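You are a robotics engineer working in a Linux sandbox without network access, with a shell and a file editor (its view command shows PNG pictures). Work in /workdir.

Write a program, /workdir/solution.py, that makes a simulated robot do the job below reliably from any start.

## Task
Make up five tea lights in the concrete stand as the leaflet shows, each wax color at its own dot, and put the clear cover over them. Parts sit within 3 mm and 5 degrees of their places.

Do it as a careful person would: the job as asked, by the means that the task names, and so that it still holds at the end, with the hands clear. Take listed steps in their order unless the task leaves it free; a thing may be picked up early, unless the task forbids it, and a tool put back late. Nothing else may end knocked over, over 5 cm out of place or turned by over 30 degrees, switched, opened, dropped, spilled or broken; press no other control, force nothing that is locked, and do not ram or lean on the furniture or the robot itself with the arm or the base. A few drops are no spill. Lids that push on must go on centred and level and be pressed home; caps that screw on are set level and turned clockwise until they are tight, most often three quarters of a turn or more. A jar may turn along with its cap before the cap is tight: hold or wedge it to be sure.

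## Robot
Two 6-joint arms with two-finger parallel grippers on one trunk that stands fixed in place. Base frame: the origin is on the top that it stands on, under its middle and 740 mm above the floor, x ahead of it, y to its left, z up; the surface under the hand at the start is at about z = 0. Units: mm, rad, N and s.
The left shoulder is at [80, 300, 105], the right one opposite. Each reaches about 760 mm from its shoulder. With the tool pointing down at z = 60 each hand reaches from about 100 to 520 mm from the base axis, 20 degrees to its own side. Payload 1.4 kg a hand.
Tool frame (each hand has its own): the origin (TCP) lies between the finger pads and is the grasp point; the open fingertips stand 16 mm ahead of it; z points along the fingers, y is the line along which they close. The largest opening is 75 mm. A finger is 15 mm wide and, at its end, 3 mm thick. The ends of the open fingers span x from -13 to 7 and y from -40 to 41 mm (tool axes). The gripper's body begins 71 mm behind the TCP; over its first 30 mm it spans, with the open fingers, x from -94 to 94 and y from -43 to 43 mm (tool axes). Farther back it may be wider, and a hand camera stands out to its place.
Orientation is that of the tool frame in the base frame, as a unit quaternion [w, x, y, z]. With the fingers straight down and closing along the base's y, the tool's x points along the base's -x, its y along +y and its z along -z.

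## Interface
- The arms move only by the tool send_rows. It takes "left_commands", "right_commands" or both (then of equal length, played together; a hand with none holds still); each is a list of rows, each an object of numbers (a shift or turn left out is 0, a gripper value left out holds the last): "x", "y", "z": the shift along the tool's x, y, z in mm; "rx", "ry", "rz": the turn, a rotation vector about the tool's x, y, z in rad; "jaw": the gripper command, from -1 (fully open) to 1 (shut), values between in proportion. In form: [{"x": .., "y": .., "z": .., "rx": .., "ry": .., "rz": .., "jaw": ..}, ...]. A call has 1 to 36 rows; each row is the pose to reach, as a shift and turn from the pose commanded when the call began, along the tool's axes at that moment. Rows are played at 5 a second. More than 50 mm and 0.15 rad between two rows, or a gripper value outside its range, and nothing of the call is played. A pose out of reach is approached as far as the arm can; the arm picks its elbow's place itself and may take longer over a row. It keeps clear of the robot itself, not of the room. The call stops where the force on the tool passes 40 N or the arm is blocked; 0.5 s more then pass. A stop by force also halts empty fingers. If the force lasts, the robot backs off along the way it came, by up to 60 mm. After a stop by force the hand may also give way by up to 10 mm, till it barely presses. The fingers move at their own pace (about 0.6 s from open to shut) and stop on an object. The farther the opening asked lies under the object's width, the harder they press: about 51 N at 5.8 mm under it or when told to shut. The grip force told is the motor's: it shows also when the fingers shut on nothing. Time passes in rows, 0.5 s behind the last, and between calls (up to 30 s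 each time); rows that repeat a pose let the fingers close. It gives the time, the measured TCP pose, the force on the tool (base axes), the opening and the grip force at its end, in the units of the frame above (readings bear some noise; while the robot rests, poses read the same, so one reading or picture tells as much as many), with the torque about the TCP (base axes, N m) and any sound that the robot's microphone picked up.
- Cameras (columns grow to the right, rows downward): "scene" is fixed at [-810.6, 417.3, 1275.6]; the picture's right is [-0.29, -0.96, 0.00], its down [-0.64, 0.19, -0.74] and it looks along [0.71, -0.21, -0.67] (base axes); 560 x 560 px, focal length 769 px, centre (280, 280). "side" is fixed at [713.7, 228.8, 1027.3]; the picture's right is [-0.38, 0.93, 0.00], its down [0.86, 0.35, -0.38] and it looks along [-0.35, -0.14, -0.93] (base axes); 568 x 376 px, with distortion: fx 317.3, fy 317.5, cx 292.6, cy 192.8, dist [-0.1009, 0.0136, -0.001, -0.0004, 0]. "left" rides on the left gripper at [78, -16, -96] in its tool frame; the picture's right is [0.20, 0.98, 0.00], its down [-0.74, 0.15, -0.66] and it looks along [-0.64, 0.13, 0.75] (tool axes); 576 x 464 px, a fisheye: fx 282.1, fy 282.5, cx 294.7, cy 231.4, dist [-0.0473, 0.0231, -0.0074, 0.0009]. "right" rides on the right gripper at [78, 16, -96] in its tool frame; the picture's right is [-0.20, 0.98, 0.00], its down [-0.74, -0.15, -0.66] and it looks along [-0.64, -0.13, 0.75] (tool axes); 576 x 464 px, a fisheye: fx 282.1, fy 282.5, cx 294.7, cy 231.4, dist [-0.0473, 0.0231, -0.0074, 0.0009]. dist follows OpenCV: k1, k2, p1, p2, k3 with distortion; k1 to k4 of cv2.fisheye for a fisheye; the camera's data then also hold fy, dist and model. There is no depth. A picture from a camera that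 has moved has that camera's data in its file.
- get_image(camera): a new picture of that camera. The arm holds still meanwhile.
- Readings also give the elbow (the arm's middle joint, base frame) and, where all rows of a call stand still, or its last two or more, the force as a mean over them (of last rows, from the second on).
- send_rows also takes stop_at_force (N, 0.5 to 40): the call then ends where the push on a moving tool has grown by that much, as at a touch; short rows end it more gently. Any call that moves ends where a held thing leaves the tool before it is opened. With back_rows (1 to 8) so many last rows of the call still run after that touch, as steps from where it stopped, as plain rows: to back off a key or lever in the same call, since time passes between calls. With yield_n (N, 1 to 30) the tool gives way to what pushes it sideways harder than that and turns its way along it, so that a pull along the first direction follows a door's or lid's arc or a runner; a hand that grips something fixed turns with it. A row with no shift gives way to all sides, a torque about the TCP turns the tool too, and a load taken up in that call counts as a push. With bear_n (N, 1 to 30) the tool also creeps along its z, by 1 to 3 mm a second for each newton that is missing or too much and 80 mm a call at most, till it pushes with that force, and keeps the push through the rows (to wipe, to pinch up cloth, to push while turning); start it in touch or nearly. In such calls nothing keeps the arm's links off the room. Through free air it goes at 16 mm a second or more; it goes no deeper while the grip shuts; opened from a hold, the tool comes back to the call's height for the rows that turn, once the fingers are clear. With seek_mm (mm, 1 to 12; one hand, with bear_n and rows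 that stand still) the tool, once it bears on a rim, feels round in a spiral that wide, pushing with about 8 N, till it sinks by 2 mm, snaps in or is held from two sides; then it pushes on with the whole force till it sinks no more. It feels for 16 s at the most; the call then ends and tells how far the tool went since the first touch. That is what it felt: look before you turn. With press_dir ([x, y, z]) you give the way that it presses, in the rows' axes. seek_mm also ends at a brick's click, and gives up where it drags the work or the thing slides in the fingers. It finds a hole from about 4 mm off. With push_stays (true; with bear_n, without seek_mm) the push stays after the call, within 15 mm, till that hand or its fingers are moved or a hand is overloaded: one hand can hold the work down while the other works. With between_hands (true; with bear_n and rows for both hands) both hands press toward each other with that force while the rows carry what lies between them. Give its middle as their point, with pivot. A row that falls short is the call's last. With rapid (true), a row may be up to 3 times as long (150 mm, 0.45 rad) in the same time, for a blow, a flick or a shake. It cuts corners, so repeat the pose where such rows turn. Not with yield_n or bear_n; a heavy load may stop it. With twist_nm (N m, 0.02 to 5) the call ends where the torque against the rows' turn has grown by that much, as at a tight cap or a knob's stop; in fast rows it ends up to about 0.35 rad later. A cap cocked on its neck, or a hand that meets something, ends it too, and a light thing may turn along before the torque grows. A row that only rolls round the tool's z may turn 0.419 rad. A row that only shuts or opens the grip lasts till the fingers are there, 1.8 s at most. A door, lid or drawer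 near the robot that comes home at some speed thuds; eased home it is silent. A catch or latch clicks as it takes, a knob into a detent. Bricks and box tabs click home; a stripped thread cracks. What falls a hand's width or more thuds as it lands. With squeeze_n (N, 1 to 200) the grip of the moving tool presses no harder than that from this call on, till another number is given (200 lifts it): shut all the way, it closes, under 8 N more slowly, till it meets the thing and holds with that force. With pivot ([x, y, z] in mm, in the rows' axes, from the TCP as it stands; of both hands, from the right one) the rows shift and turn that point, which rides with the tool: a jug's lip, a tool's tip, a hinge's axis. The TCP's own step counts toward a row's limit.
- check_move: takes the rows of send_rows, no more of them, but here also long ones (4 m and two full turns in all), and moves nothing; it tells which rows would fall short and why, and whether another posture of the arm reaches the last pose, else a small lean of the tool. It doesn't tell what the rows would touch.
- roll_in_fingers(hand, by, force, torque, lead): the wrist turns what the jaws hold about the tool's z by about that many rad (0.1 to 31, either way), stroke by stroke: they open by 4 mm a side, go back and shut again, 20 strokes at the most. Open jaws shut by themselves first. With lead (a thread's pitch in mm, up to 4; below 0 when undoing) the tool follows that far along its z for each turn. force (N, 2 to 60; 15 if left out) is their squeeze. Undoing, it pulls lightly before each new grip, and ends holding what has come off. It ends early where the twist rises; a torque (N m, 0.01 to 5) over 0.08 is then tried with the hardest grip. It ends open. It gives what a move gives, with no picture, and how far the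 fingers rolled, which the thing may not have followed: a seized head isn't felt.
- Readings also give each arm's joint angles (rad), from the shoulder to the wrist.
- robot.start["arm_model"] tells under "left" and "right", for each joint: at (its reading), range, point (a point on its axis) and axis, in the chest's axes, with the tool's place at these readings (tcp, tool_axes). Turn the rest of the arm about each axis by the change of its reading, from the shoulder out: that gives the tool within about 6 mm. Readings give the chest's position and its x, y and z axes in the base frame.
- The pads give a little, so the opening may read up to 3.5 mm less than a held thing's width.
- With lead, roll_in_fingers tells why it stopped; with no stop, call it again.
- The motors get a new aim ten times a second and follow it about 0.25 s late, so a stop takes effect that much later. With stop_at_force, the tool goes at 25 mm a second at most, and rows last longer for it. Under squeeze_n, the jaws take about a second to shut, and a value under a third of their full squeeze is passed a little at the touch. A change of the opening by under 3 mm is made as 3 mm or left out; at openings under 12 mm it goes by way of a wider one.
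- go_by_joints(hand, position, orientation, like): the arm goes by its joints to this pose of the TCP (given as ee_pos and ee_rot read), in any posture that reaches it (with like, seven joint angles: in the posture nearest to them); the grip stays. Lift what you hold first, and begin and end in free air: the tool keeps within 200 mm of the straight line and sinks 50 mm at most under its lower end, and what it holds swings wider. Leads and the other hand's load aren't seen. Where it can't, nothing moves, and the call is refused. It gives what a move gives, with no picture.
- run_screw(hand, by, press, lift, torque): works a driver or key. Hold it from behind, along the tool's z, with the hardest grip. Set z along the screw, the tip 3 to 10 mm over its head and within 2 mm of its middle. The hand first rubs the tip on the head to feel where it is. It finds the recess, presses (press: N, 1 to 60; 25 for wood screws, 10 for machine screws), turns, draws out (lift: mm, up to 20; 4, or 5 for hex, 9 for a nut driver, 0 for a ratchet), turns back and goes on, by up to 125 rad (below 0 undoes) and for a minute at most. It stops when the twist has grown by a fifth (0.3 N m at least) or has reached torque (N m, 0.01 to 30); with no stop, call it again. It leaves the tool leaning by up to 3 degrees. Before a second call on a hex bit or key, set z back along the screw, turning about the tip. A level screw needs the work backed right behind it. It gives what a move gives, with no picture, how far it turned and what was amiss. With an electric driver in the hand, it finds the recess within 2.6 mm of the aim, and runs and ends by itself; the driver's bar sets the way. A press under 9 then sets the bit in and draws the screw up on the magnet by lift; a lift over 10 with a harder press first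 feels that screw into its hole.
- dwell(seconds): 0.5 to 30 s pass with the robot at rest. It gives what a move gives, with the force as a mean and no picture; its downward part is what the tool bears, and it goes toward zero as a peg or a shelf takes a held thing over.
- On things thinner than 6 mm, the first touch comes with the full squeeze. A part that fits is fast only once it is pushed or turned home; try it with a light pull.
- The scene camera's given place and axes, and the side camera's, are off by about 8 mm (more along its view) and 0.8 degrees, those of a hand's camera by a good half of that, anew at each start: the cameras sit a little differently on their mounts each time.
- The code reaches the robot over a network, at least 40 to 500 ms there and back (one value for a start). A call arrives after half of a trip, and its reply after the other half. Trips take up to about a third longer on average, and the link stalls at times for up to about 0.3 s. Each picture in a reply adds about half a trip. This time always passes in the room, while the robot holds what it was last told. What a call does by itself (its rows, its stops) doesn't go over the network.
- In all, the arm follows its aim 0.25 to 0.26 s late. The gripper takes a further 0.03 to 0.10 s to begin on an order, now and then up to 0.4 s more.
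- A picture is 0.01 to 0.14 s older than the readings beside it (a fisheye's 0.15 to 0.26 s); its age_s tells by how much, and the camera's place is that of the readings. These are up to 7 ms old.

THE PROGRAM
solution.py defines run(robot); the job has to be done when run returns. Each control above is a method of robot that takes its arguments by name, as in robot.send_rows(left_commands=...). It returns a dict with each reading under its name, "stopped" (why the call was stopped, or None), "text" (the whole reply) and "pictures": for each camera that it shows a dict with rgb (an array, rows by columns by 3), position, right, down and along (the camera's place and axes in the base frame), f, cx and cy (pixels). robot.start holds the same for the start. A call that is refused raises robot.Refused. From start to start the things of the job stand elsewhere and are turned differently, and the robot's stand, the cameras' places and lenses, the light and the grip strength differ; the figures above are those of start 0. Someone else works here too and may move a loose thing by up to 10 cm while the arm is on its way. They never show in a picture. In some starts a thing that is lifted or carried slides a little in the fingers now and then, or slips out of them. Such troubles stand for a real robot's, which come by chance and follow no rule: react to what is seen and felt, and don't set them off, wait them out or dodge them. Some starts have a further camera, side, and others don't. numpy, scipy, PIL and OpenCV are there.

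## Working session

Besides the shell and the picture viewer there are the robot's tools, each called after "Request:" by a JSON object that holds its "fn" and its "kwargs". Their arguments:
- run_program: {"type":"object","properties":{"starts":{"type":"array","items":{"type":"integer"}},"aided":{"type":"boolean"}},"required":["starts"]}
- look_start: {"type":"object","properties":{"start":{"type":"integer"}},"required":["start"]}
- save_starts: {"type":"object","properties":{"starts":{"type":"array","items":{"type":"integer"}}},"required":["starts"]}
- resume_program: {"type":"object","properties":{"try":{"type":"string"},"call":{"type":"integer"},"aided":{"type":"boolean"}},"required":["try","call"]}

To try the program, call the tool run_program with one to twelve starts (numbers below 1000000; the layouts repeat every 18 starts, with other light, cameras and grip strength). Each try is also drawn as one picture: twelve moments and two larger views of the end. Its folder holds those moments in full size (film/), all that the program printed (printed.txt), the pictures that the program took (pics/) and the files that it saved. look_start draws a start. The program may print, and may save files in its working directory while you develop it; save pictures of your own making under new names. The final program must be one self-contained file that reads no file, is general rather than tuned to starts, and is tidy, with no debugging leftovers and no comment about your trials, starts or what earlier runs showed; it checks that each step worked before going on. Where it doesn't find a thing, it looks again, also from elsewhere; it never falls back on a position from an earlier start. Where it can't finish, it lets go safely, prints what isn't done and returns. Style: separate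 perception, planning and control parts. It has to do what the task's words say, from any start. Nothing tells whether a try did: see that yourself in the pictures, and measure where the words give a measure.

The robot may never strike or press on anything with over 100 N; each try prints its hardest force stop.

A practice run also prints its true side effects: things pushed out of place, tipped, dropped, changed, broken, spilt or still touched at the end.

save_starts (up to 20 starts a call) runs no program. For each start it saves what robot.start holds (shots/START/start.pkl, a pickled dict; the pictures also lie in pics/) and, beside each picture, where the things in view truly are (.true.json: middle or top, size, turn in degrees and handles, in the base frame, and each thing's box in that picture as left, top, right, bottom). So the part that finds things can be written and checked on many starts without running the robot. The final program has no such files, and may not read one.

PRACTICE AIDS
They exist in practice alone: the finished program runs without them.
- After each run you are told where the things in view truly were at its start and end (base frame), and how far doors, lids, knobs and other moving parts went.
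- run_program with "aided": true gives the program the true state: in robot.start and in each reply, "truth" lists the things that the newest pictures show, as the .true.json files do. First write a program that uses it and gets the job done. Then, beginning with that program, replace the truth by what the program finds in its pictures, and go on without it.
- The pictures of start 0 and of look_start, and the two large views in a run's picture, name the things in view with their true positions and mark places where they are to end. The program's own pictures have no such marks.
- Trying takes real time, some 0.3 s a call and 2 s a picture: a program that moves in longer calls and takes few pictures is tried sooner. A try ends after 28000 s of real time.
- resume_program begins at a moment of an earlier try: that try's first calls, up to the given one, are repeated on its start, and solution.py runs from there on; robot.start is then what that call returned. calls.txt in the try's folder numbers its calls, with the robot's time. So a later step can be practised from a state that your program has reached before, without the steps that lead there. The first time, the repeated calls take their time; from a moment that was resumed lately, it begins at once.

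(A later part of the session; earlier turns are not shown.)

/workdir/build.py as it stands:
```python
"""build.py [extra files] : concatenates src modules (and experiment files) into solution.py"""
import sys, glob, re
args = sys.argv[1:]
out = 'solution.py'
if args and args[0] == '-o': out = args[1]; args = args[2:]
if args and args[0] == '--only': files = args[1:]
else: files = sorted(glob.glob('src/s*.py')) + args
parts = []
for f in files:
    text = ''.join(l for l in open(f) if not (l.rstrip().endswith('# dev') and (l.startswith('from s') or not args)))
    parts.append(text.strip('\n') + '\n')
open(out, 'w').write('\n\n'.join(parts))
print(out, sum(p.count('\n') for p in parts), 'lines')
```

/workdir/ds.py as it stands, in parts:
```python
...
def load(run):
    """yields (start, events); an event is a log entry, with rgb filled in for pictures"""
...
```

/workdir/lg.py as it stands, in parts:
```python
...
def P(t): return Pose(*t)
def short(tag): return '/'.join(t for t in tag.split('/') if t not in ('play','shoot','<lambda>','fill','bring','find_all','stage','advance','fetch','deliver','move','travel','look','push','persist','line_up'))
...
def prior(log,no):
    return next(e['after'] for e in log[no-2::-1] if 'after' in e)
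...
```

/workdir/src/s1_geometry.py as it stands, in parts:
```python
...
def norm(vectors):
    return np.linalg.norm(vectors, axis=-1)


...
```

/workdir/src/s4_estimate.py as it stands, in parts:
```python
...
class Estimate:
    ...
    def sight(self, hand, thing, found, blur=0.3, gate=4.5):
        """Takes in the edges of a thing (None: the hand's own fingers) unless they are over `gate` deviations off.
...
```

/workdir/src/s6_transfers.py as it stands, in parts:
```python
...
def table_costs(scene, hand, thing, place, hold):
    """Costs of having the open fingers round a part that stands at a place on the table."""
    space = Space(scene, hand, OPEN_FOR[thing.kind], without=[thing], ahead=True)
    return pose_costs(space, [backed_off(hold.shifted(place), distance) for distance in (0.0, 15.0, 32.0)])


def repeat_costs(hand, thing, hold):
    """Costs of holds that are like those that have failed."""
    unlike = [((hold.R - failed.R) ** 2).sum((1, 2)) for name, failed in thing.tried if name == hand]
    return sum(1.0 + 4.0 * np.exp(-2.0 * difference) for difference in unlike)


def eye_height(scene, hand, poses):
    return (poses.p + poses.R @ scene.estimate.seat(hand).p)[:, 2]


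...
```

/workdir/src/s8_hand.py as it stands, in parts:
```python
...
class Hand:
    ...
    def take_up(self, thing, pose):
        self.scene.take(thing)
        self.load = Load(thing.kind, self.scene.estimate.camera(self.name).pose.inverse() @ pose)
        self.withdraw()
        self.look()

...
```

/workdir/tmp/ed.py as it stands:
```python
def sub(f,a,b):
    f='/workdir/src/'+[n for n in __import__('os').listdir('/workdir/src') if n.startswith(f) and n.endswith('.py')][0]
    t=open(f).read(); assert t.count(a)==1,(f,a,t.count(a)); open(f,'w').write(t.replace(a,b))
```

```bash
cd /workdir && python3 lg.py 32_150 105 150; cat tmp/h2.py
```

```text
105 l put_in/glide 13 [-1.3  0.4 10.5] tcp [435.6 -36.9  43.7] p6 op 4.2 g 7.2 F [1.0, 0.5, 1.1] 
106    PIC put_in/sight
107 l leave/release/grip 2 [0. 0. 0.] tcp [437.  -35.7  43.6] p6 op 13.0 g 0.1 F [1.8, -1.0, -0.5] 
108 l leave/withdraw 6 [  1.8  -1.7 -26.6] tcp [436.9 -34.9  70.5] p6 op 13.0 g 0.1 F [-2.8, 1.5, -1.1] 
109    PIC leave/sees_seated
110 l pick/approach/go 25 [-114.3  -71.7  -39.2] tcp [539.6  46.5  95.2] p22 op 17.2 g 0.0 F [3.1, -1.3, 0.5] 
111 l pick/approach/go 29 [-103.5   69.1   51.5] tcp [617.2 149.2  58.5] p32 op 17.2 g 0.0 F [0.1, -0.9, -0.3] 
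112    PIC pick/approach/sight
113 l pick/approach/glide 13 [ 7.3  0.5 21.6] tcp [624.2 149.   41.3] p33 op 17.2 g 0.0 F [-0.8, -0.1, -0.4] 
114    PIC pick/approach/sight
115    PIC pick/approach/sight
116 l pick/approach/glide 13 [ 5.6 -0.3 15. ] tcp [629.7 148.5  25.2] p33 op 17.2 g 0.1 F [-4.0, 0.5, 0.2] 
117    PIC pick/approach/sight
118    PIC pick/approach/sight
119 l pick/grasp/close_on/grip 6 [0. 0. 0.] tcp [629.4 148.5  24.8] p33 op 0.0 g 30.8 F [2.9, -0.6, 0.2] 
120 l pick/grasp/close_on/grip 2 [0. 0. 0.] tcp [629.3 148.6  24.7] p33 op 16.9 g 0.0 F [-0.6, -0.5, 0.1] 
121 l recover/grip 2 [0. 0. 0.] tcp [629.4 148.5  24.7] p33 op 16.9 g 0.2 F [0.0, -0.2, -0.4] 
122 l recover/withdraw 7 [-13.9   1.1 -38.5] tcp [617.3 151.7  57.4] p33 op 16.9 g 0.1 F [-5.4, 2.5, -1.7] 
123 r recover/grip 2 [0. 0. 0.] tcp [ 260.  -289.8  169.6] p7 op 74.9 g 0.1 F [0.2, -0.6, -0.7] 
124 l find/survey/go 21 [-49.8 -95.1 -49.6] tcp [609.8  58.  125.9] p41 op 74.6 g 0.1 F [2.9, -0.9, 0.7] 
125    PIC find/survey
126 l find/survey/go 17 [ 20.1  45.7 -59.2] tcp [536.4  89.2 136.3] p28 op 74.6 g 0.1 F [-1.5, 1.7, -2.1] 
127    PIC find/survey
128 l find/survey/go 11 [ 14.6 109.7  -6.5] tcp [568.8 189.1 135.8] p28 op 74.6 g 0.0 F [4.1, -1.6, 1.3] 
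129    PIC find/survey
130 l find/survey/go 15 [ 2.4 -0.2  0.1] tcp [568.8 189.9 136.9] p28 op 74.6 g 0.1 F [3.6, -1.3, 1.2] 
131    PIC find/survey
132 l pick/approach/go 22 [ 25.1 -61.1  30. ] tcp [577.4 127.6 114.8] p22 op 16.6 g 0.0 F [2.9, -0.4, 1.7] 
133 l pick/approach/go 22 [50.9 -6.8 64.1] tcp [576.3  66.1  64.1] p25 op 16.6 g 0.0 F [-2.3, 0.0, -1.1] 
134    PIC pick/approach/sight
135 l pick/approach/glide 13 [-4.3 -0.2 21.5] tcp [577.5  61.   41.8] p25 op 16.6 g 0.0 F [-14.0, 2.2, -2.6] 
136    PIC pick/approach/sight
137    PIC pick/approach/sight
138 l pick/approach/glide 13 [-3.6  1.5 12.2] tcp [577.9  57.3  32.4] p25 op 16.6 g 0.1 F [0.9, 0.0, 0.2] 
139    PIC pick/approach/sight
140 l pick/approach/glide 13 [-0.1  2.9  0.1] tcp [573.6  57.8  28.3] p25 op 16.6 g 0.2 F [-1.4, 0.0, 0.1] 
141    PIC pick/approach/sight
142    PIC pick/approach/sight
143 l pick/grasp/close_on/grip 6 [0. 0. 0.] tcp [575.6  55.1  36.8] p26 op 0.0 g 58.0 F [2.9, -1.1, 2.4] 
144 l pick/grasp/close_on/grip 2 [0. 0. 0.] tcp [573.7  55.6  33.7] p26 op 17.2 g 0.1 F [-4.9, 0.5, -0.3] 
145 l recover/grip 2 [0. 0. 0.] tcp [573.7  55.6  33.7] p26 op 17.2 g 0.0 F [-5.6, 0.5, -0.8] 
146 l recover/withdraw 7 [ 11.2  -1.8 -35.6] tcp [572.3  60.9  67.6] p26 op 17.2 g 0.2 F [-4.8, 0.6, -0.3] 
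147 r recover/grip 2 [0. 0. 0.] tcp [ 260.3 -289.6  169.7] p7 op 74.9 g 0.0 F [-0.1, -0.2, 0.1] 
148 l find/survey/go 36 [ 10.8  26.8 -80.8] tcp [535.8  89.4 137. ] p28 op 74.9 g 0.0 F [-10.4, 4.6, -5.3] 
149    PIC find/survey
150 l find/survey/go 16 [-2.2 -2.6 -1.2] tcp [536.1  88.6 136.9] p28 op 74.9 g 0.1 F [4.2, -1.3, 1.7] 
import sys; sys.path.insert(0,'/workdir')
from lg import *
s,log=load(rundir(sys.argv[1])); kind=sys.argv[4]
for e in log[int(sys.argv[2])-1:int(sys.argv[3])]:
    B=e['after']; h=next((h for h in HANDS if h+'_commands' in e['args']),e['args'].get('camera')); T=P(B['tool'][h]); t=near(e['reply'].get('truth',[]),kind,T.p)
    b=min((x for x in B['things'] if x[0]==kind),key=lambda x:norm(x[2][:2]-T.p[:2]),default=None)
    print(e['no'],e['name'][:4],short(e['tag'])[-14:],'tcp',T.p.round(1),'read',e['reply'].get(h+'_ee_pos',''),'true',t and (t['centre'],t['tilt']),'bel',b and b[2][:2].round(1))
```

```bash
cd /workdir && python3 tmp/h2.py 32_150 109 144 cup | cut -c1-190; python3 lg.py 32_150 -z 112 114 117 134 136 141
```

```text
109 get_ ve/sees_seated tcp [436.3 -35.5  70.6] read  true ([458.0, -35.0, 21.0], 0) bel [630.1 128. ]
110 send ck/approach/go tcp [539.6  46.5  95.2] read [542.4, 42.1, 100.0] true ([505.0, -41.0, 21.0], 0) bel [630.1 128. ]
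111 send ck/approach/go tcp [617.2 149.2  58.5] read [622.5, 147.0, 65.9] true ([633.0, 130.0, 11.0], 0) bel [630.1 128. ]
112 get_ approach/sight tcp [616.8 148.4  58.3] read  true ([633.0, 130.0, 11.0], 0) bel [630.2 128. ]
113 send approach/glide tcp [624.2 149.   41.3] read [629.6, 146.7, 49.0] true ([597.0, 63.0, 11.0], 0) bel [630.2 128. ]
114 get_ approach/sight tcp [624.2 149.   41.3] read  true ([597.0, 63.0, 11.0], 0) bel [630.2 128. ]
115 get_ approach/sight tcp [624.2 149.   41.3] read  true ([597.0, 63.0, 11.0], 0) bel [630.2 128. ]
116 send approach/glide tcp [629.7 148.5  25.2] read [634.9, 145.6, 32.9] true ([597.0, 63.0, 11.0], 0) bel [630.2 128. ]
117 get_ approach/sight tcp [629.7 148.5  25.2] read  true ([597.0, 63.0, 11.0], 0) bel [630.2 128. ]
118 get_ approach/sight tcp [629.7 148.5  25.2] read  true ([597.0, 63.0, 11.0], 0) bel [630.2 128. ]
119 send /close_on/grip tcp [629.4 148.5  24.8] read [634.7, 145.8, 32.5] true ([597.0, 63.0, 11.0], 0) bel [630.2 128. ]
120 send /close_on/grip tcp [629.3 148.6  24.7] read [634.6, 145.8, 32.4] true ([597.0, 63.0, 11.0], 0) bel [630.2 128. ]
121 send recover/grip tcp [629.4 148.5  24.7] read [634.6, 145.7, 32.4] true ([597.0, 63.0, 11.0], 0) bel [630.2 128. ]
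122 send cover/withdraw tcp [617.3 151.7  57.4] read [622.4, 148.7, 64.8] true ([597.0, 63.0, 11.0], 0) bel [630.2 128. ]
123 send recover/grip tcp [ 260.  -289.8  169.6] read [264.3, -287.7, 168.6] true ([458.0, -35.0, 21.0], 0) bel [ 687.  -189.5]
124 send find/survey/go tcp [609.8  58.  125.9] read [611.4, 53.2, 134.6] true ([597.0, 63.0, 11.0], 0) bel [630.2 128. ]
125 get_ find/survey tcp [609.8  58.  125.9] read  true ([597.0, 63.0, 11.0], 0) bel [630.2 128. ]
126 send find/survey/go tcp [536.4  89.2 136.3] read [540.9, 83.9, 142.2] true ([597.0, 63.0, 11.0], 0) bel [630.2 128. ]
127 get_ find/survey tcp [536.4  89.2 136.3] read  true ([597.0, 63.0, 11.0], 0) bel [630.2 128. ]
128 send find/survey/go tcp [568.8 189.1 135.8] read [574.8, 186.6, 142.4] true ([597.0, 63.0, 11.0], 0) bel [630.2 128. ]
129 get_ find/survey tcp [568.8 189.1 135.8] read  true ([597.0, 63.0, 11.0], 0) bel [630.2 128. ]
130 send find/survey/go tcp [568.8 189.9 136.9] read [573.3, 188.9, 142.4] true ([597.0, 63.0, 11.0], 0) bel [630.2 128. ]
131 get_ find/survey tcp [568.3 189.5 136.8] read  true ([597.0, 63.0, 11.0], 0) bel [594.6  61.6]
132 send ck/approach/go tcp [577.4 127.6 114.8] read [579.1, 123.9, 118.8] true ([597.0, 63.0, 11.0], 0) bel [594.6  61.6]
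133 send ck/approach/go tcp [576.3  66.1  64.1] read [575.7, 60.6, 68.4] true ([597.0, 63.0, 11.0], 0) bel [594.6  61.6]
134 get_ approach/sight tcp [575.1  66.1  63. ] read  true ([597.0, 63.0, 11.0], 0) bel [594.8  61.5]
135 send approach/glide tcp [577.5  61.   41.8] read [577.6, 56.0, 46.8] true ([597.0, 63.0, 11.0], 0) bel [594.8  61.5]
136 get_ approach/sight tcp [576.8  59.6  42. ] read  true ([597.0, 63.0, 11.0], 0) bel [594.8  61.5]
137 get_ approach/sight tcp [576.8  59.6  42.1] read  true ([597.0, 63.0, 11.0], 0) bel [594.9  61.6]
138 send approach/glide tcp [577.9  57.3  32.4] read [578.2, 52.6, 37.1] true ([596.0, 64.0, 11.0], 0) bel [594.9  61.6]
139 get_ approach/sight tcp [578.3  58.7  32.3] read  true ([596.0, 64.0, 11.0], 0) bel [592.6  63.1]
140 send approach/glide tcp [573.6  57.8  28.3] read [573.7, 52.3, 33.0] true ([592.0, 65.0, 11.0], 0) bel [592.6  63.1]
141 get_ approach/sight tcp [573.5  57.4  28.6] read  true ([592.0, 65.0, 11.0], 0) bel [592.6  63.1]
142 get_ approach/sight tcp [573.6  57.4  28.8] read  true ([592.0, 65.0, 11.0], 0) bel [592.7  63.1]
143 send /close_on/grip tcp [575.6  55.1  36.8] read [575.6, 49.9, 41.2] true ([598.0, 55.0, 12.0], 1) bel [592.7  63.1]
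144 send /close_on/grip tcp [573.7  55.6  33.7] read [573.7, 50.4, 38.1] true ([599.0, 55.0, 11.0], 0) bel [592.7  63.1]
```

View /workdir/tmp/m.png

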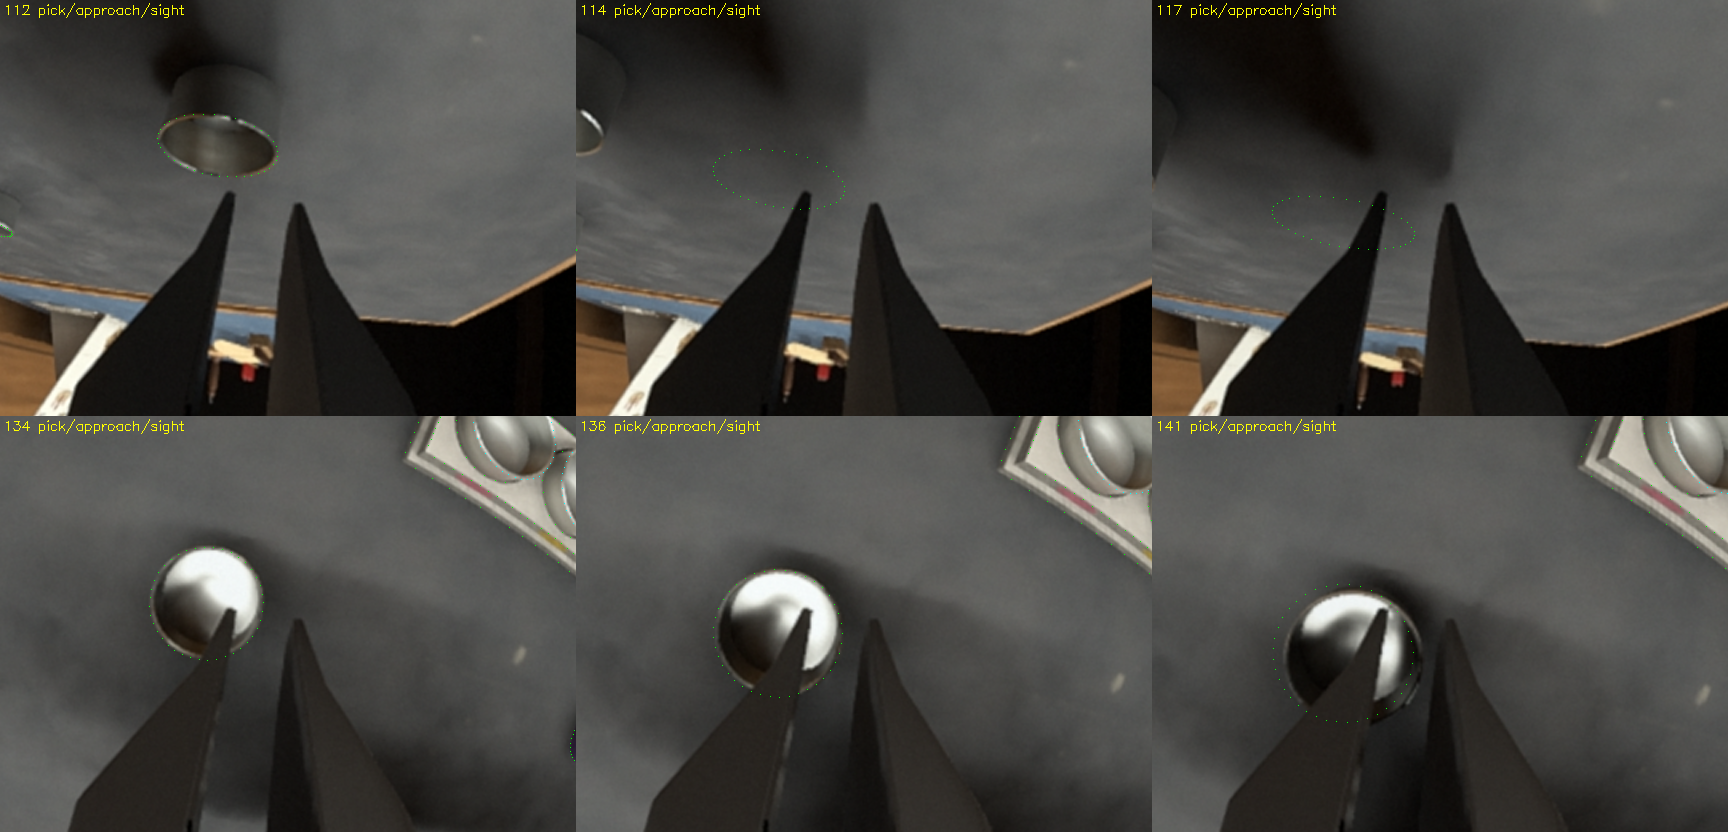

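```bash
cd /workdir/tmp && cat ed.py && python3 - <<'E'
from ed import sub
sub('s6_tr','''    """Costs of taking a part from a place on the table. A low camera sees it badly."""
    failures = repeat_costs(hand, thing, hold) if norm(place - thing.place) < 1.0 else 0.0
    return table_costs(scene, hand, thing, place, hold) + 0.4 * np.maximum(52.0 - eye_height(scene, hand, hold), 0.0) + failures
''','''    """Costs of taking a part from the table. A low camera sees it badly, and a finger that leans back jams in a cup."""
    failures = repeat_costs(hand, thing, hold) if norm(place - thing.place) < 1.0 else 0.0
    dimness = 0.4 * np.maximum(52.0 - eye_height(scene, hand, hold), 0.0)
    jamming = 7.0 * (thing.kind == "cup") * (hold.R[:, 2, 0] > 0.28)
    return table_costs(scene, hand, thing, place, hold) + dimness + jamming + failures
''')
sub('s8_','''        self.sight(thing, trust=True)
        self.take_up(thing, on_table''','''        self.sight(thing, trust=len(thing.tried) > 2)
        self.take_up(thing, on_table''')
E
cd .. && cat src/s4_estimate.py && cat tmp/r2.py
```

```text
def sub(f,a,b):
    f='/workdir/src/'+[n for n in __import__('os').listdir('/workdir/src') if n.startswith(f) and n.endswith('.py')][0]
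    t=open(f).read(); assert t.count(a)==1,(f,a,t.count(a)); open(f,'w').write(t.replace(a,b))
from s3_find import *  # dev
# ======================================================================================
# Perception, part 4: where the hands and the things truly are
# ======================================================================================

# An arm's errors, in this order: joint offsets, sag per N m of weight, play of the base joint, shift and
# tilt of the arm's footing, the camera's seat on the gripper, and joint errors that pass as the arm moves on.
OFFSET, SAG, PLAY, FOOTING, SEAT, PASSING = (slice(*ends) for ends in itertools.pairwise((0, 6, 10, 11, 16, 22, 28)))
DEGREE = np.pi / 180
USUAL_ERRORS = DEGREE * np.r_[0.0, 0.35, -0.55, 0.0, 0.0, 0.0, 0.04, 0.15, 0.63, 0.7, 0.12, 0.0, 0.0, 0.0, 0.0, -1.0, [0.0] * 12]
ERROR_SPREAD = np.r_[DEGREE * np.r_[0.6, 0.5, 0.6, 2.0, 2.0, 2.6, 0.05, 0.08, 0.16, 0.4, 0.04],
                     9.0, 3.5, 3.0, [0.25 * DEGREE] * 2, [4.5] * 3, [0.35 * DEGREE] * 3,
                     DEGREE * np.r_[0.08, 0.03, 0.03, 0.11, 0.07, 0.06]]


@dataclass(eq=False)
class Thing:
    """A part of the job. Its x, y and yaw are kept by the estimate, counted from the stand if it sits in that."""
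    kind: str
    state: np.ndarray
    estimate: object = field(repr=False)
    stand: object = None
    votes: np.ndarray = field(default_factory=lambda: np.zeros(len(HUES)))  # for each wax colour
    hits: float = 0.0  # how well it has been seen; a look from 200 mm counts one
    misses: int = 0  # how many of the latest looks lacked it
    tried: list = field(default_factory=list)  # hands and holds that failed to take it from its place

    @property
    def states(self):
        return np.r_[self.state, self.stand.state] if self.stand else self.state

    @property
    def faint(self):
        """Whether its edges are too easily mistaken to tell of anything but its own place."""
        return self.kind == "cover" or (self.kind == "wick" and self.stand is not None)

    @property
    def lift(self):
        return SEAT_HEIGHT[self.kind] * UP if self.stand else 0.0 * UP

    @property
    def pose(self):
        own = on_table(*self.estimate.mean[self.state]).shifted(self.lift)
        return self.stand.pose @ own if self.stand else own

    @property
    def place(self):
        return self.pose.p


class Estimate:
    """Extended Kalman filter over both arms' errors and the places of things, fed by hand cameras."""

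    def __init__(self, readings, cameras):
        self.mean = np.tile(USUAL_ERRORS, 2)
        self.covariance = np.diag(np.tile(ERROR_SPREAD, 2) ** 2)
        self.errors = {hand: np.arange(len(USUAL_ERRORS)) + k * len(USUAL_ERRORS) for k, hand in enumerate(HANDS)}
        self.lenses = cameras
        self.mounts = {hand: readings[hand].inverse() @ cameras[hand].pose for hand in HANDS}
        self.q = {hand: inverse(hand, readings[hand]) for hand in HANDS}
        self.slack = dict.fromkeys(HANDS, 0.0)

    def follow(self, hand, reading):
        """Takes a new reading of the TCP."""
        q = inverse(hand, reading)
        self.recall(hand, q, np.clip(self.slack[hand] + (q[0] - self.q[hand][0]) / USUAL_ERRORS[PLAY][0], -1.0, 1.0))

    def recall(self, hand, q, slack):
        """Puts the arm in a posture; what was known of the passing errors fades with the change."""
        change = q - self.q[hand]
        self.q[hand], self.slack[hand] = q, slack
        self._fade(hand, np.exp(-np.abs(change) / 0.05 - norm(change) / 0.5))

    def shake(self, hand, sideways):
        """Allows for the joints having been shaken, which leaves the base joint in the middle of its play."""
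        self.slack[hand] *= not sideways
        self._fade(hand, np.full(6, 0.85) if sideways else np.array([0.99, 0.85, 0.85, 0.85, 0.99, 0.99]))

    def _fade(self, hand, kept):
        passing = self.errors[hand][PASSING]
        self.mean[passing] *= kept
        self.covariance[passing] *= kept[:, None]
        self.covariance[:, passing] *= kept
        self.covariance[passing, passing] += (1 - kept**2) * ERROR_SPREAD[PASSING] ** 2

    def _joint_errors(self, hand, q, slack, errors):
        total = errors[..., OFFSET] + errors[..., PASSING] + np.zeros_like(q)
        total[..., 1:5] += errors[..., SAG] * gravity_torques(hand, q)
        total[..., :1] -= errors[..., PLAY] * slack
        return total

    @staticmethod
    def _footing(hand, errors):
        """The pose that takes the arm from where it is said to stand to where it does."""
        shift, tilt = errors[..., FOOTING][..., :3], errors[..., FOOTING][..., 3:]
        axes = turn(0, tilt[..., 0]) @ turn(1, tilt[..., 1])
        return Pose(shift + ARM_BASE[hand] - axes @ ARM_BASE[hand], axes)

    def joints(self, hand):
        q = self.q[hand]
        return q + self._joint_errors(hand, q, self.slack[hand], self.mean[self.errors[hand]])

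    def tool(self, hand):
        return self._footing(hand, self.mean[self.errors[hand]]) @ forward(hand, self.joints(hand))

    def seat(self, hand):
        """The camera's pose in the tool frame."""
        return self.mounts[hand].nudged(self.mean[self.errors[hand][SEAT]])

    def camera(self, hand):
        return self.lenses[hand].at(self.tool(hand) @ self.seat(hand))

    def angles_for(self, hand, pose):
        """What the joints will read when the TCP is truly at the pose, or at each of a batch of poses."""
        errors = self.mean[self.errors[hand]]
        footing = self._footing(hand, errors)
        q = wanted = inverse(hand, Pose(footing.local(pose.p), footing.R.T @ pose.R))
        for _ in range(2):
            q = wanted - self._joint_errors(hand, q, 0.0, errors)
        return q

    def reading_for(self, hand, pose):
        return forward(hand, self.angles_for(hand, pose))

    def add(self, kind, pose, spread=40.0):
        size = len(self.mean)
        self.mean = np.r_[self.mean, pose.p[:2], pose.yaw]
        self.covariance = np.pad(self.covariance, (0, 3))
        thing = Thing(kind, np.arange(size, size + 3), self)
        self.loosen(thing, spread)
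        return thing

    def loosen(self, thing, spread, pose=None):
        """Allows for a thing having moved, to about `pose` if that is given."""
        if pose is not None:
            self.mean[thing.state] = *pose.p[:2], pose.yaw
        self.covariance[thing.state, thing.state] += np.array([spread, spread, spread / 150.0]) ** 2

    def _pixels(self, hand, points, states):
        """Pixels of points for a batch of states: the arm's errors, then the thing's states if they are its points."""
        errors, places = states[:, :len(USUAL_ERRORS)], states[:, len(USUAL_ERRORS):]
        if places.size:
            q = self.q[hand]
            origins, axes = link_frames(hand, q + self._joint_errors(hand, q, self.slack[hand], errors))
            for place in np.split(places, places.shape[1] // 3, 1):
                points = points @ turn(2, place[:, 2]).transpose(0, 2, 1) + place[:, None] * [1, 1, 0]
            footing = self._footing(hand, errors)
            points = ((points - footing.p[:, None]) @ footing.R - origins[-1][:, None]) @ axes[-1]
        mount, seats = self.mounts[hand], errors[:, SEAT]
        local = (points - mount.p - seats[:, None, :3]) @ (Rotation.from_rotvec(seats[:, 3:]).as_matrix() @ mount.R)
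        return self.lenses[hand].pixels(local)

    def doubt(self, hand, thing):
        """By how many pixels a thing may be off the place where the camera expects it (one deviation)."""
        used = np.r_[self.errors[hand], thing.states]
        pixels = self._pixels(hand, thing.lift[None], self.mean[used] + 1e-5 * np.eye(len(used) + 1, len(used), -1))
        slopes = (pixels[1:, 0] - pixels[0, 0]) / 1e-5
        return np.sqrt(np.linalg.eigvalsh(slopes.T @ self.covariance[np.ix_(used, used)] @ slopes)[-1])

    def sight(self, hand, thing, found, blur=0.3, gate=4.5):
        """Takes in the edges of a thing (None: the hand's own fingers) unless they are over `gate` deviations off.

        Each group of edges may be off as a whole by `blur` pixels. Returns whether they were taken in.
        """
        used, points = self.errors[hand], found.outline.points
        if thing is not None:
            used, points = np.r_[used, thing.states], points + thing.lift
        together = found.outline.group[:, None] == found.outline.group
        noise = 0.4**2 * np.eye(len(points)) + blur**2 * together * (1.0 + found.normals @ found.normals.T)
        state = prior = self.mean[used]
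        for _ in range(3):
            pixels = self._pixels(hand, points, state + 1e-5 * np.eye(len(used) + 1, len(used), -1))
            misses = ((found.pixels - pixels) * found.normals).sum(-1)
            slopes = (misses[0] - misses[1:]).T / 1e-5
            surprise = misses[0] - slopes @ (prior - state)
            shared = self.covariance[:, used] @ slopes.T
            gain = np.linalg.solve(slopes @ shared[used] + noise, np.c_[shared.T, surprise]).T
            gain, pull = gain[:-1], gain[-1]
            state = prior + gain[used] @ surprise
        if pull @ slopes @ shared[used] @ pull > gate**2:
            return False
        moved = np.ones(len(self.mean), bool)
        if thing is not None and thing.faint:
            moved = np.isin(np.arange(len(self.mean)), thing.state)
        self.mean += moved * (gain @ surprise)
        self.covariance -= (moved | moved[:, None]) * (gain @ shared.T)
        self.covariance = (self.covariance + self.covariance.T) / 2
        return True
from simscene import *
import time
def pl(p): return f'{p.hand[0]}{np.degrees(np.arccos(-p.hold.R[2,2])):.0f}/{p.cost:.1f}{("F" if abs(p.hold.R[2,1])>.1 else "R")+"%d,%d"%tuple(p.spot[:2]) if p.spot is not None else ""}' if p else 'NONE'
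for n in map(int,sys.argv[1:]) if sys.argv[1:] else range(18):
    sc=simscene(n); t=time.time(); print(n,end=' ')
    for lev,kind in enumerate(LAYERS):
        print('|',end='')
        for k,th in enumerate(sorted(sc.of_kind(kind),key=lambda t:norm(t.place-sc.one('stand').place))):
            p=plan_transfer(sc,th,k); print(pl(p),end=' ')
            sc.take(th); sc.seat(k)
    if sc.one('cover'):
        p=plan_cover(sc,sc.one('cover')); print('cover',pl(p),end=' ')
    print(round(time.time()-t))
```

```bash
cd /workdir && cat > tmp/s7.py <<'E'
import sys,glob; sys.path.insert(0,'/workdir')
from lg import *
C=Counter()
for run in sorted(glob.glob('/workdir/runs/03[12]_start*')):
    try: s,log=load(run)
    except Exception as x: continue
    i=0
    while i<len(log):
        e=log[i]
        if short(e['tag'])=='pick/sight' and e['name']=='get_image':
            j=i
            while short(log[j+1]['tag'])=='pick/sight': j+=1
            B0=prior(log,i+1); B1=log[j]['after']; kind=B1['load'][0] if B1['load'] else None
            h=e['args']['camera']; T=P(B0['tool'][h])
            # the thing is removed from the map by then: count double looks
            C[kind,j-i+1]+=1
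            if j>i: print(run[-12:],e['no'],kind,round(np.degrees(-np.arcsin(T.R[2,0]))),end='; ')
            i=j
        i+=1
print(); print(C)
E
python3 tmp/s7.py; python3 tmp/r2.py 2>&1 | cut -c1-330
```

```text
031_start145 164 cup -3; 032_start158 141 cup -26; 
Counter({('cup', 1): 139, ('wick', 1): 127, ('wax', 1): 127, ('cup', 2): 2})
0 |l15/3.3 l6/1.2 l36/3.4R125,-25 r42/6.2R125,-25 r58/9.2F225,-25 |l27/4.3 r3/0.8 r3/0.3 l3/0.2 r36/3.4R400,-225 |r24/3.8 l21/3.3 l3/1.1 r3/0.2 r3/0.3 cover r6/0.7 23
1 |l3/0.3 r12/1.9 r36/3.3R425,-200 l33/3.3R125,-25 r46/7.8F350,50 |r3/0.2 r3/0.2 l27/4.3 l3/0.2 l39/3.3R175,25 |r3/0.2 l3/0.5 r3/0.3 r3/0.2 l3/0.3 26
2 |l3/0.2 l3/0.2 l39/4.1R450,350 l3/0.2 l33/3.3R450,375 |l3/0.2 l3/0.0 l3/0.0 l24/4.2 l3/0.1 |l3/0.2 l3/0.2 l3/0.2 l3/0.2 l3/0.2 cover l3/0.2 14
3 |l3/0.1 l3/0.2 l3/0.1 l3/0.2 l3/0.1 |l3/0.0 l3/0.1 l3/0.1 l3/0.0 l3/0.0 |l3/0.5 l3/0.5 l3/0.0 r21/3.6 r3/2.0 cover l3/0.2 10
4 |l3/0.2 l3/0.3 l36/3.4R375,425 l40/7.4F375,425 l39/3.5R425,450 |l3/0.2 l3/0.1 l27/4.2 l3/0.1 l3/0.2 |l3/2.2 l3/0.2 l3/0.1 l3/0.1 r3/0.8 cover l3/0.2 16
5 |l3/0.1 l3/0.1 l3/0.2 l3/0.2 l30/4.8 |l3/0.2 l3/0.2 l3/0.0 l3/0.0 l3/0.1 |l3/0.2 l3/0.1 l3/0.3 l3/0.3 l6/0.9 cover l3/0.3 11
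6 |l27/4.5 l9/1.6 l33/3.3R175,75 r34/6.7F400,-125 r48/8.1F425,-200 |r15/2.4 r3/0.6 l3/0.3 r3/0.1 r3/0.1 |r15/3.2 r3/0.8 r3/0.3 r3/0.2 r3/0.2 20
7 |l3/0.2 l3/0.3 l3/0.2 l3/0.4 l40/7.3F425,450 |l3/0.2 l9/1.5 l3/0.0 l3/0.1 l3/0.2 |l3/0.2 l3/0.2 l3/0.2 l3/0.3 r6/1.5 11
8 |l3/0.2 r27/4.4 l24/4.2 l36/3.9R425,200 l40/7.3F450,275 |r3/0.3 r3/0.3 l3/0.6 r3/0.1 l3/0.1 |r3/0.9 r3/0.1 r3/0.1 l3/0.1 l3/1.1 cover r3/0.1 20
9 |l3/0.2 l3/0.2 l6/1.4 l3/0.2 l39/3.4R450,375 |l3/0.2 l3/0.2 l3/0.1 l3/0.2 l12/2.1 |l3/0.3 l3/0.2 l3/0.4 r27/4.5 l3/0.2 cover l9/0.8 11
10 |l3/0.1 l3/0.3 l3/0.2 l36/3.4R375,425 l27/4.7 |l3/0.2 l3/0.1 l36/3.2R375,450 l3/0.1 l3/0.1 |l3/0.2 l3/0.3 l3/0.1 l3/0.1 l3/0.1 cover l3/0.2 13
11 |r3/0.3 l9/1.3 r36/3.3R150,75 r58/9.2F150,75 l48/8.2F125,50 |r6/1.6 r3/0.2 r3/0.1 l45/7.7R250,50 r45/7.1R150,75 |r6/2.3 l30/4.8 r3/0.2 l3/0.5 r3/0.2 cover r3/0.4 24
12 |l3/0.1 l3/0.2 l3/0.2 l3/0.1 l3/0.3 |l3/0.1 l3/0.0 l3/0.2 l3/0.1 l27/4.2 |l3/0.2 l3/0.2 l9/2.5 l3/0.2 l3/0.1 9
13 |l3/0.1 l3/0.2 l3/0.1 l3/0.1 l3/0.3 |l3/0.1 l3/0.0 l3/0.0 l3/0.0 l3/0.0 |l3/0.2 l6/0.6 l3/0.9 r24/3.8 r3/1.9 cover l9/0.8 9
14 |l3/0.1 l3/0.2 l6/1.1 l30/4.9 l36/3.6R375,425 |l3/0.0 l3/0.0 l30/4.6 l3/0.0 l42/3.7R400,375 |l3/0.2 l6/1.4 l3/0.3 l3/0.1 r3/1.1 cover l3/0.2 13
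15 |l3/0.1 l3/0.1 l3/0.6 l33/3.4R375,350 l30/6.4F425,450 |l3/0.2 l3/0.0 l3/0.1 l3/0.0 l3/0.1 |l3/0.2 l3/0.2 l3/0.1 l3/0.1 l3/0.1 cover l3/0.3 14
16 |l3/0.1 r3/0.1 r3/0.1 l3/0.4 l15/2.4 |l3/0.1 r3/0.3 r3/0.9 r3/0.0 l6/1.4 |r3/1.3 r3/0.5 r0/0.4 r3/0.3 r3/0.6 10
17 |l3/0.1 l3/0.3 l39/4.1R375,425 l36/3.4R375,425 l30/6.4F375,425 |l3/0.1 l3/0.5 l3/0.1 l3/0.1 l0/2.0 |l3/0.3 l3/0.2 l3/0.2 l3/0.3 l9/1.4 cover l3/0.2 16
```

```bash
cd /workdir && python3 build.py exp/dev.py && python3 -c "import solution" && mkdir -p bak/c16 && cp src/*.py bak/c16/ && cat tmp/ck.py
```

```text
solution.py 2535 lines
"""history of cocked cups and stand moves"""
import sys; sys.path.insert(0,'/workdir')
from lg import *
for run in sorted(sum((glob.glob(f'/workdir/runs/{int(a):03d}_*') for a in sys.argv[1:]),[])):
    s,log=load(run); hist={}; last=None; out=[]
    for e in log:
        T=e['reply'].get('truth',[]); st=near(T,'stand',np.zeros(3))
        if not st: continue
        S=on_table(*st['centre'][:2],np.radians(st['yaw']))
        if last is not None and norm(S([120,0,0])-last([120,0,0]))+norm(S([-120,0,0])-last([-120,0,0]))>5: out.append(f"#{e['no']} STAND {(S.p-last.p)[:2].round()} {np.degrees(wrap(S.yaw-last.yaw)):.0f}"); last=S
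        last=last or S
        for t in T:
            if kind_of(t['name'])!='cup' or not 16<t['centre'][2]<31: continue
            l=S.local(t['centre']); k=int(round(l[0]/48))
            if abs(l[1])>20 or abs(k)>2 or 'put_in' in e['tag'] and k not in hist: continue
            c=t['tilt']>5
            if hist.get(k,False)!=c: out.append(f"#{e['no']} cup{k} tilt {t['tilt']} {short(e['tag'])[-14:]}")
            hist[k]=c
    if out: print(run[-12:].split('/')[-1],' | '.join(out))
```

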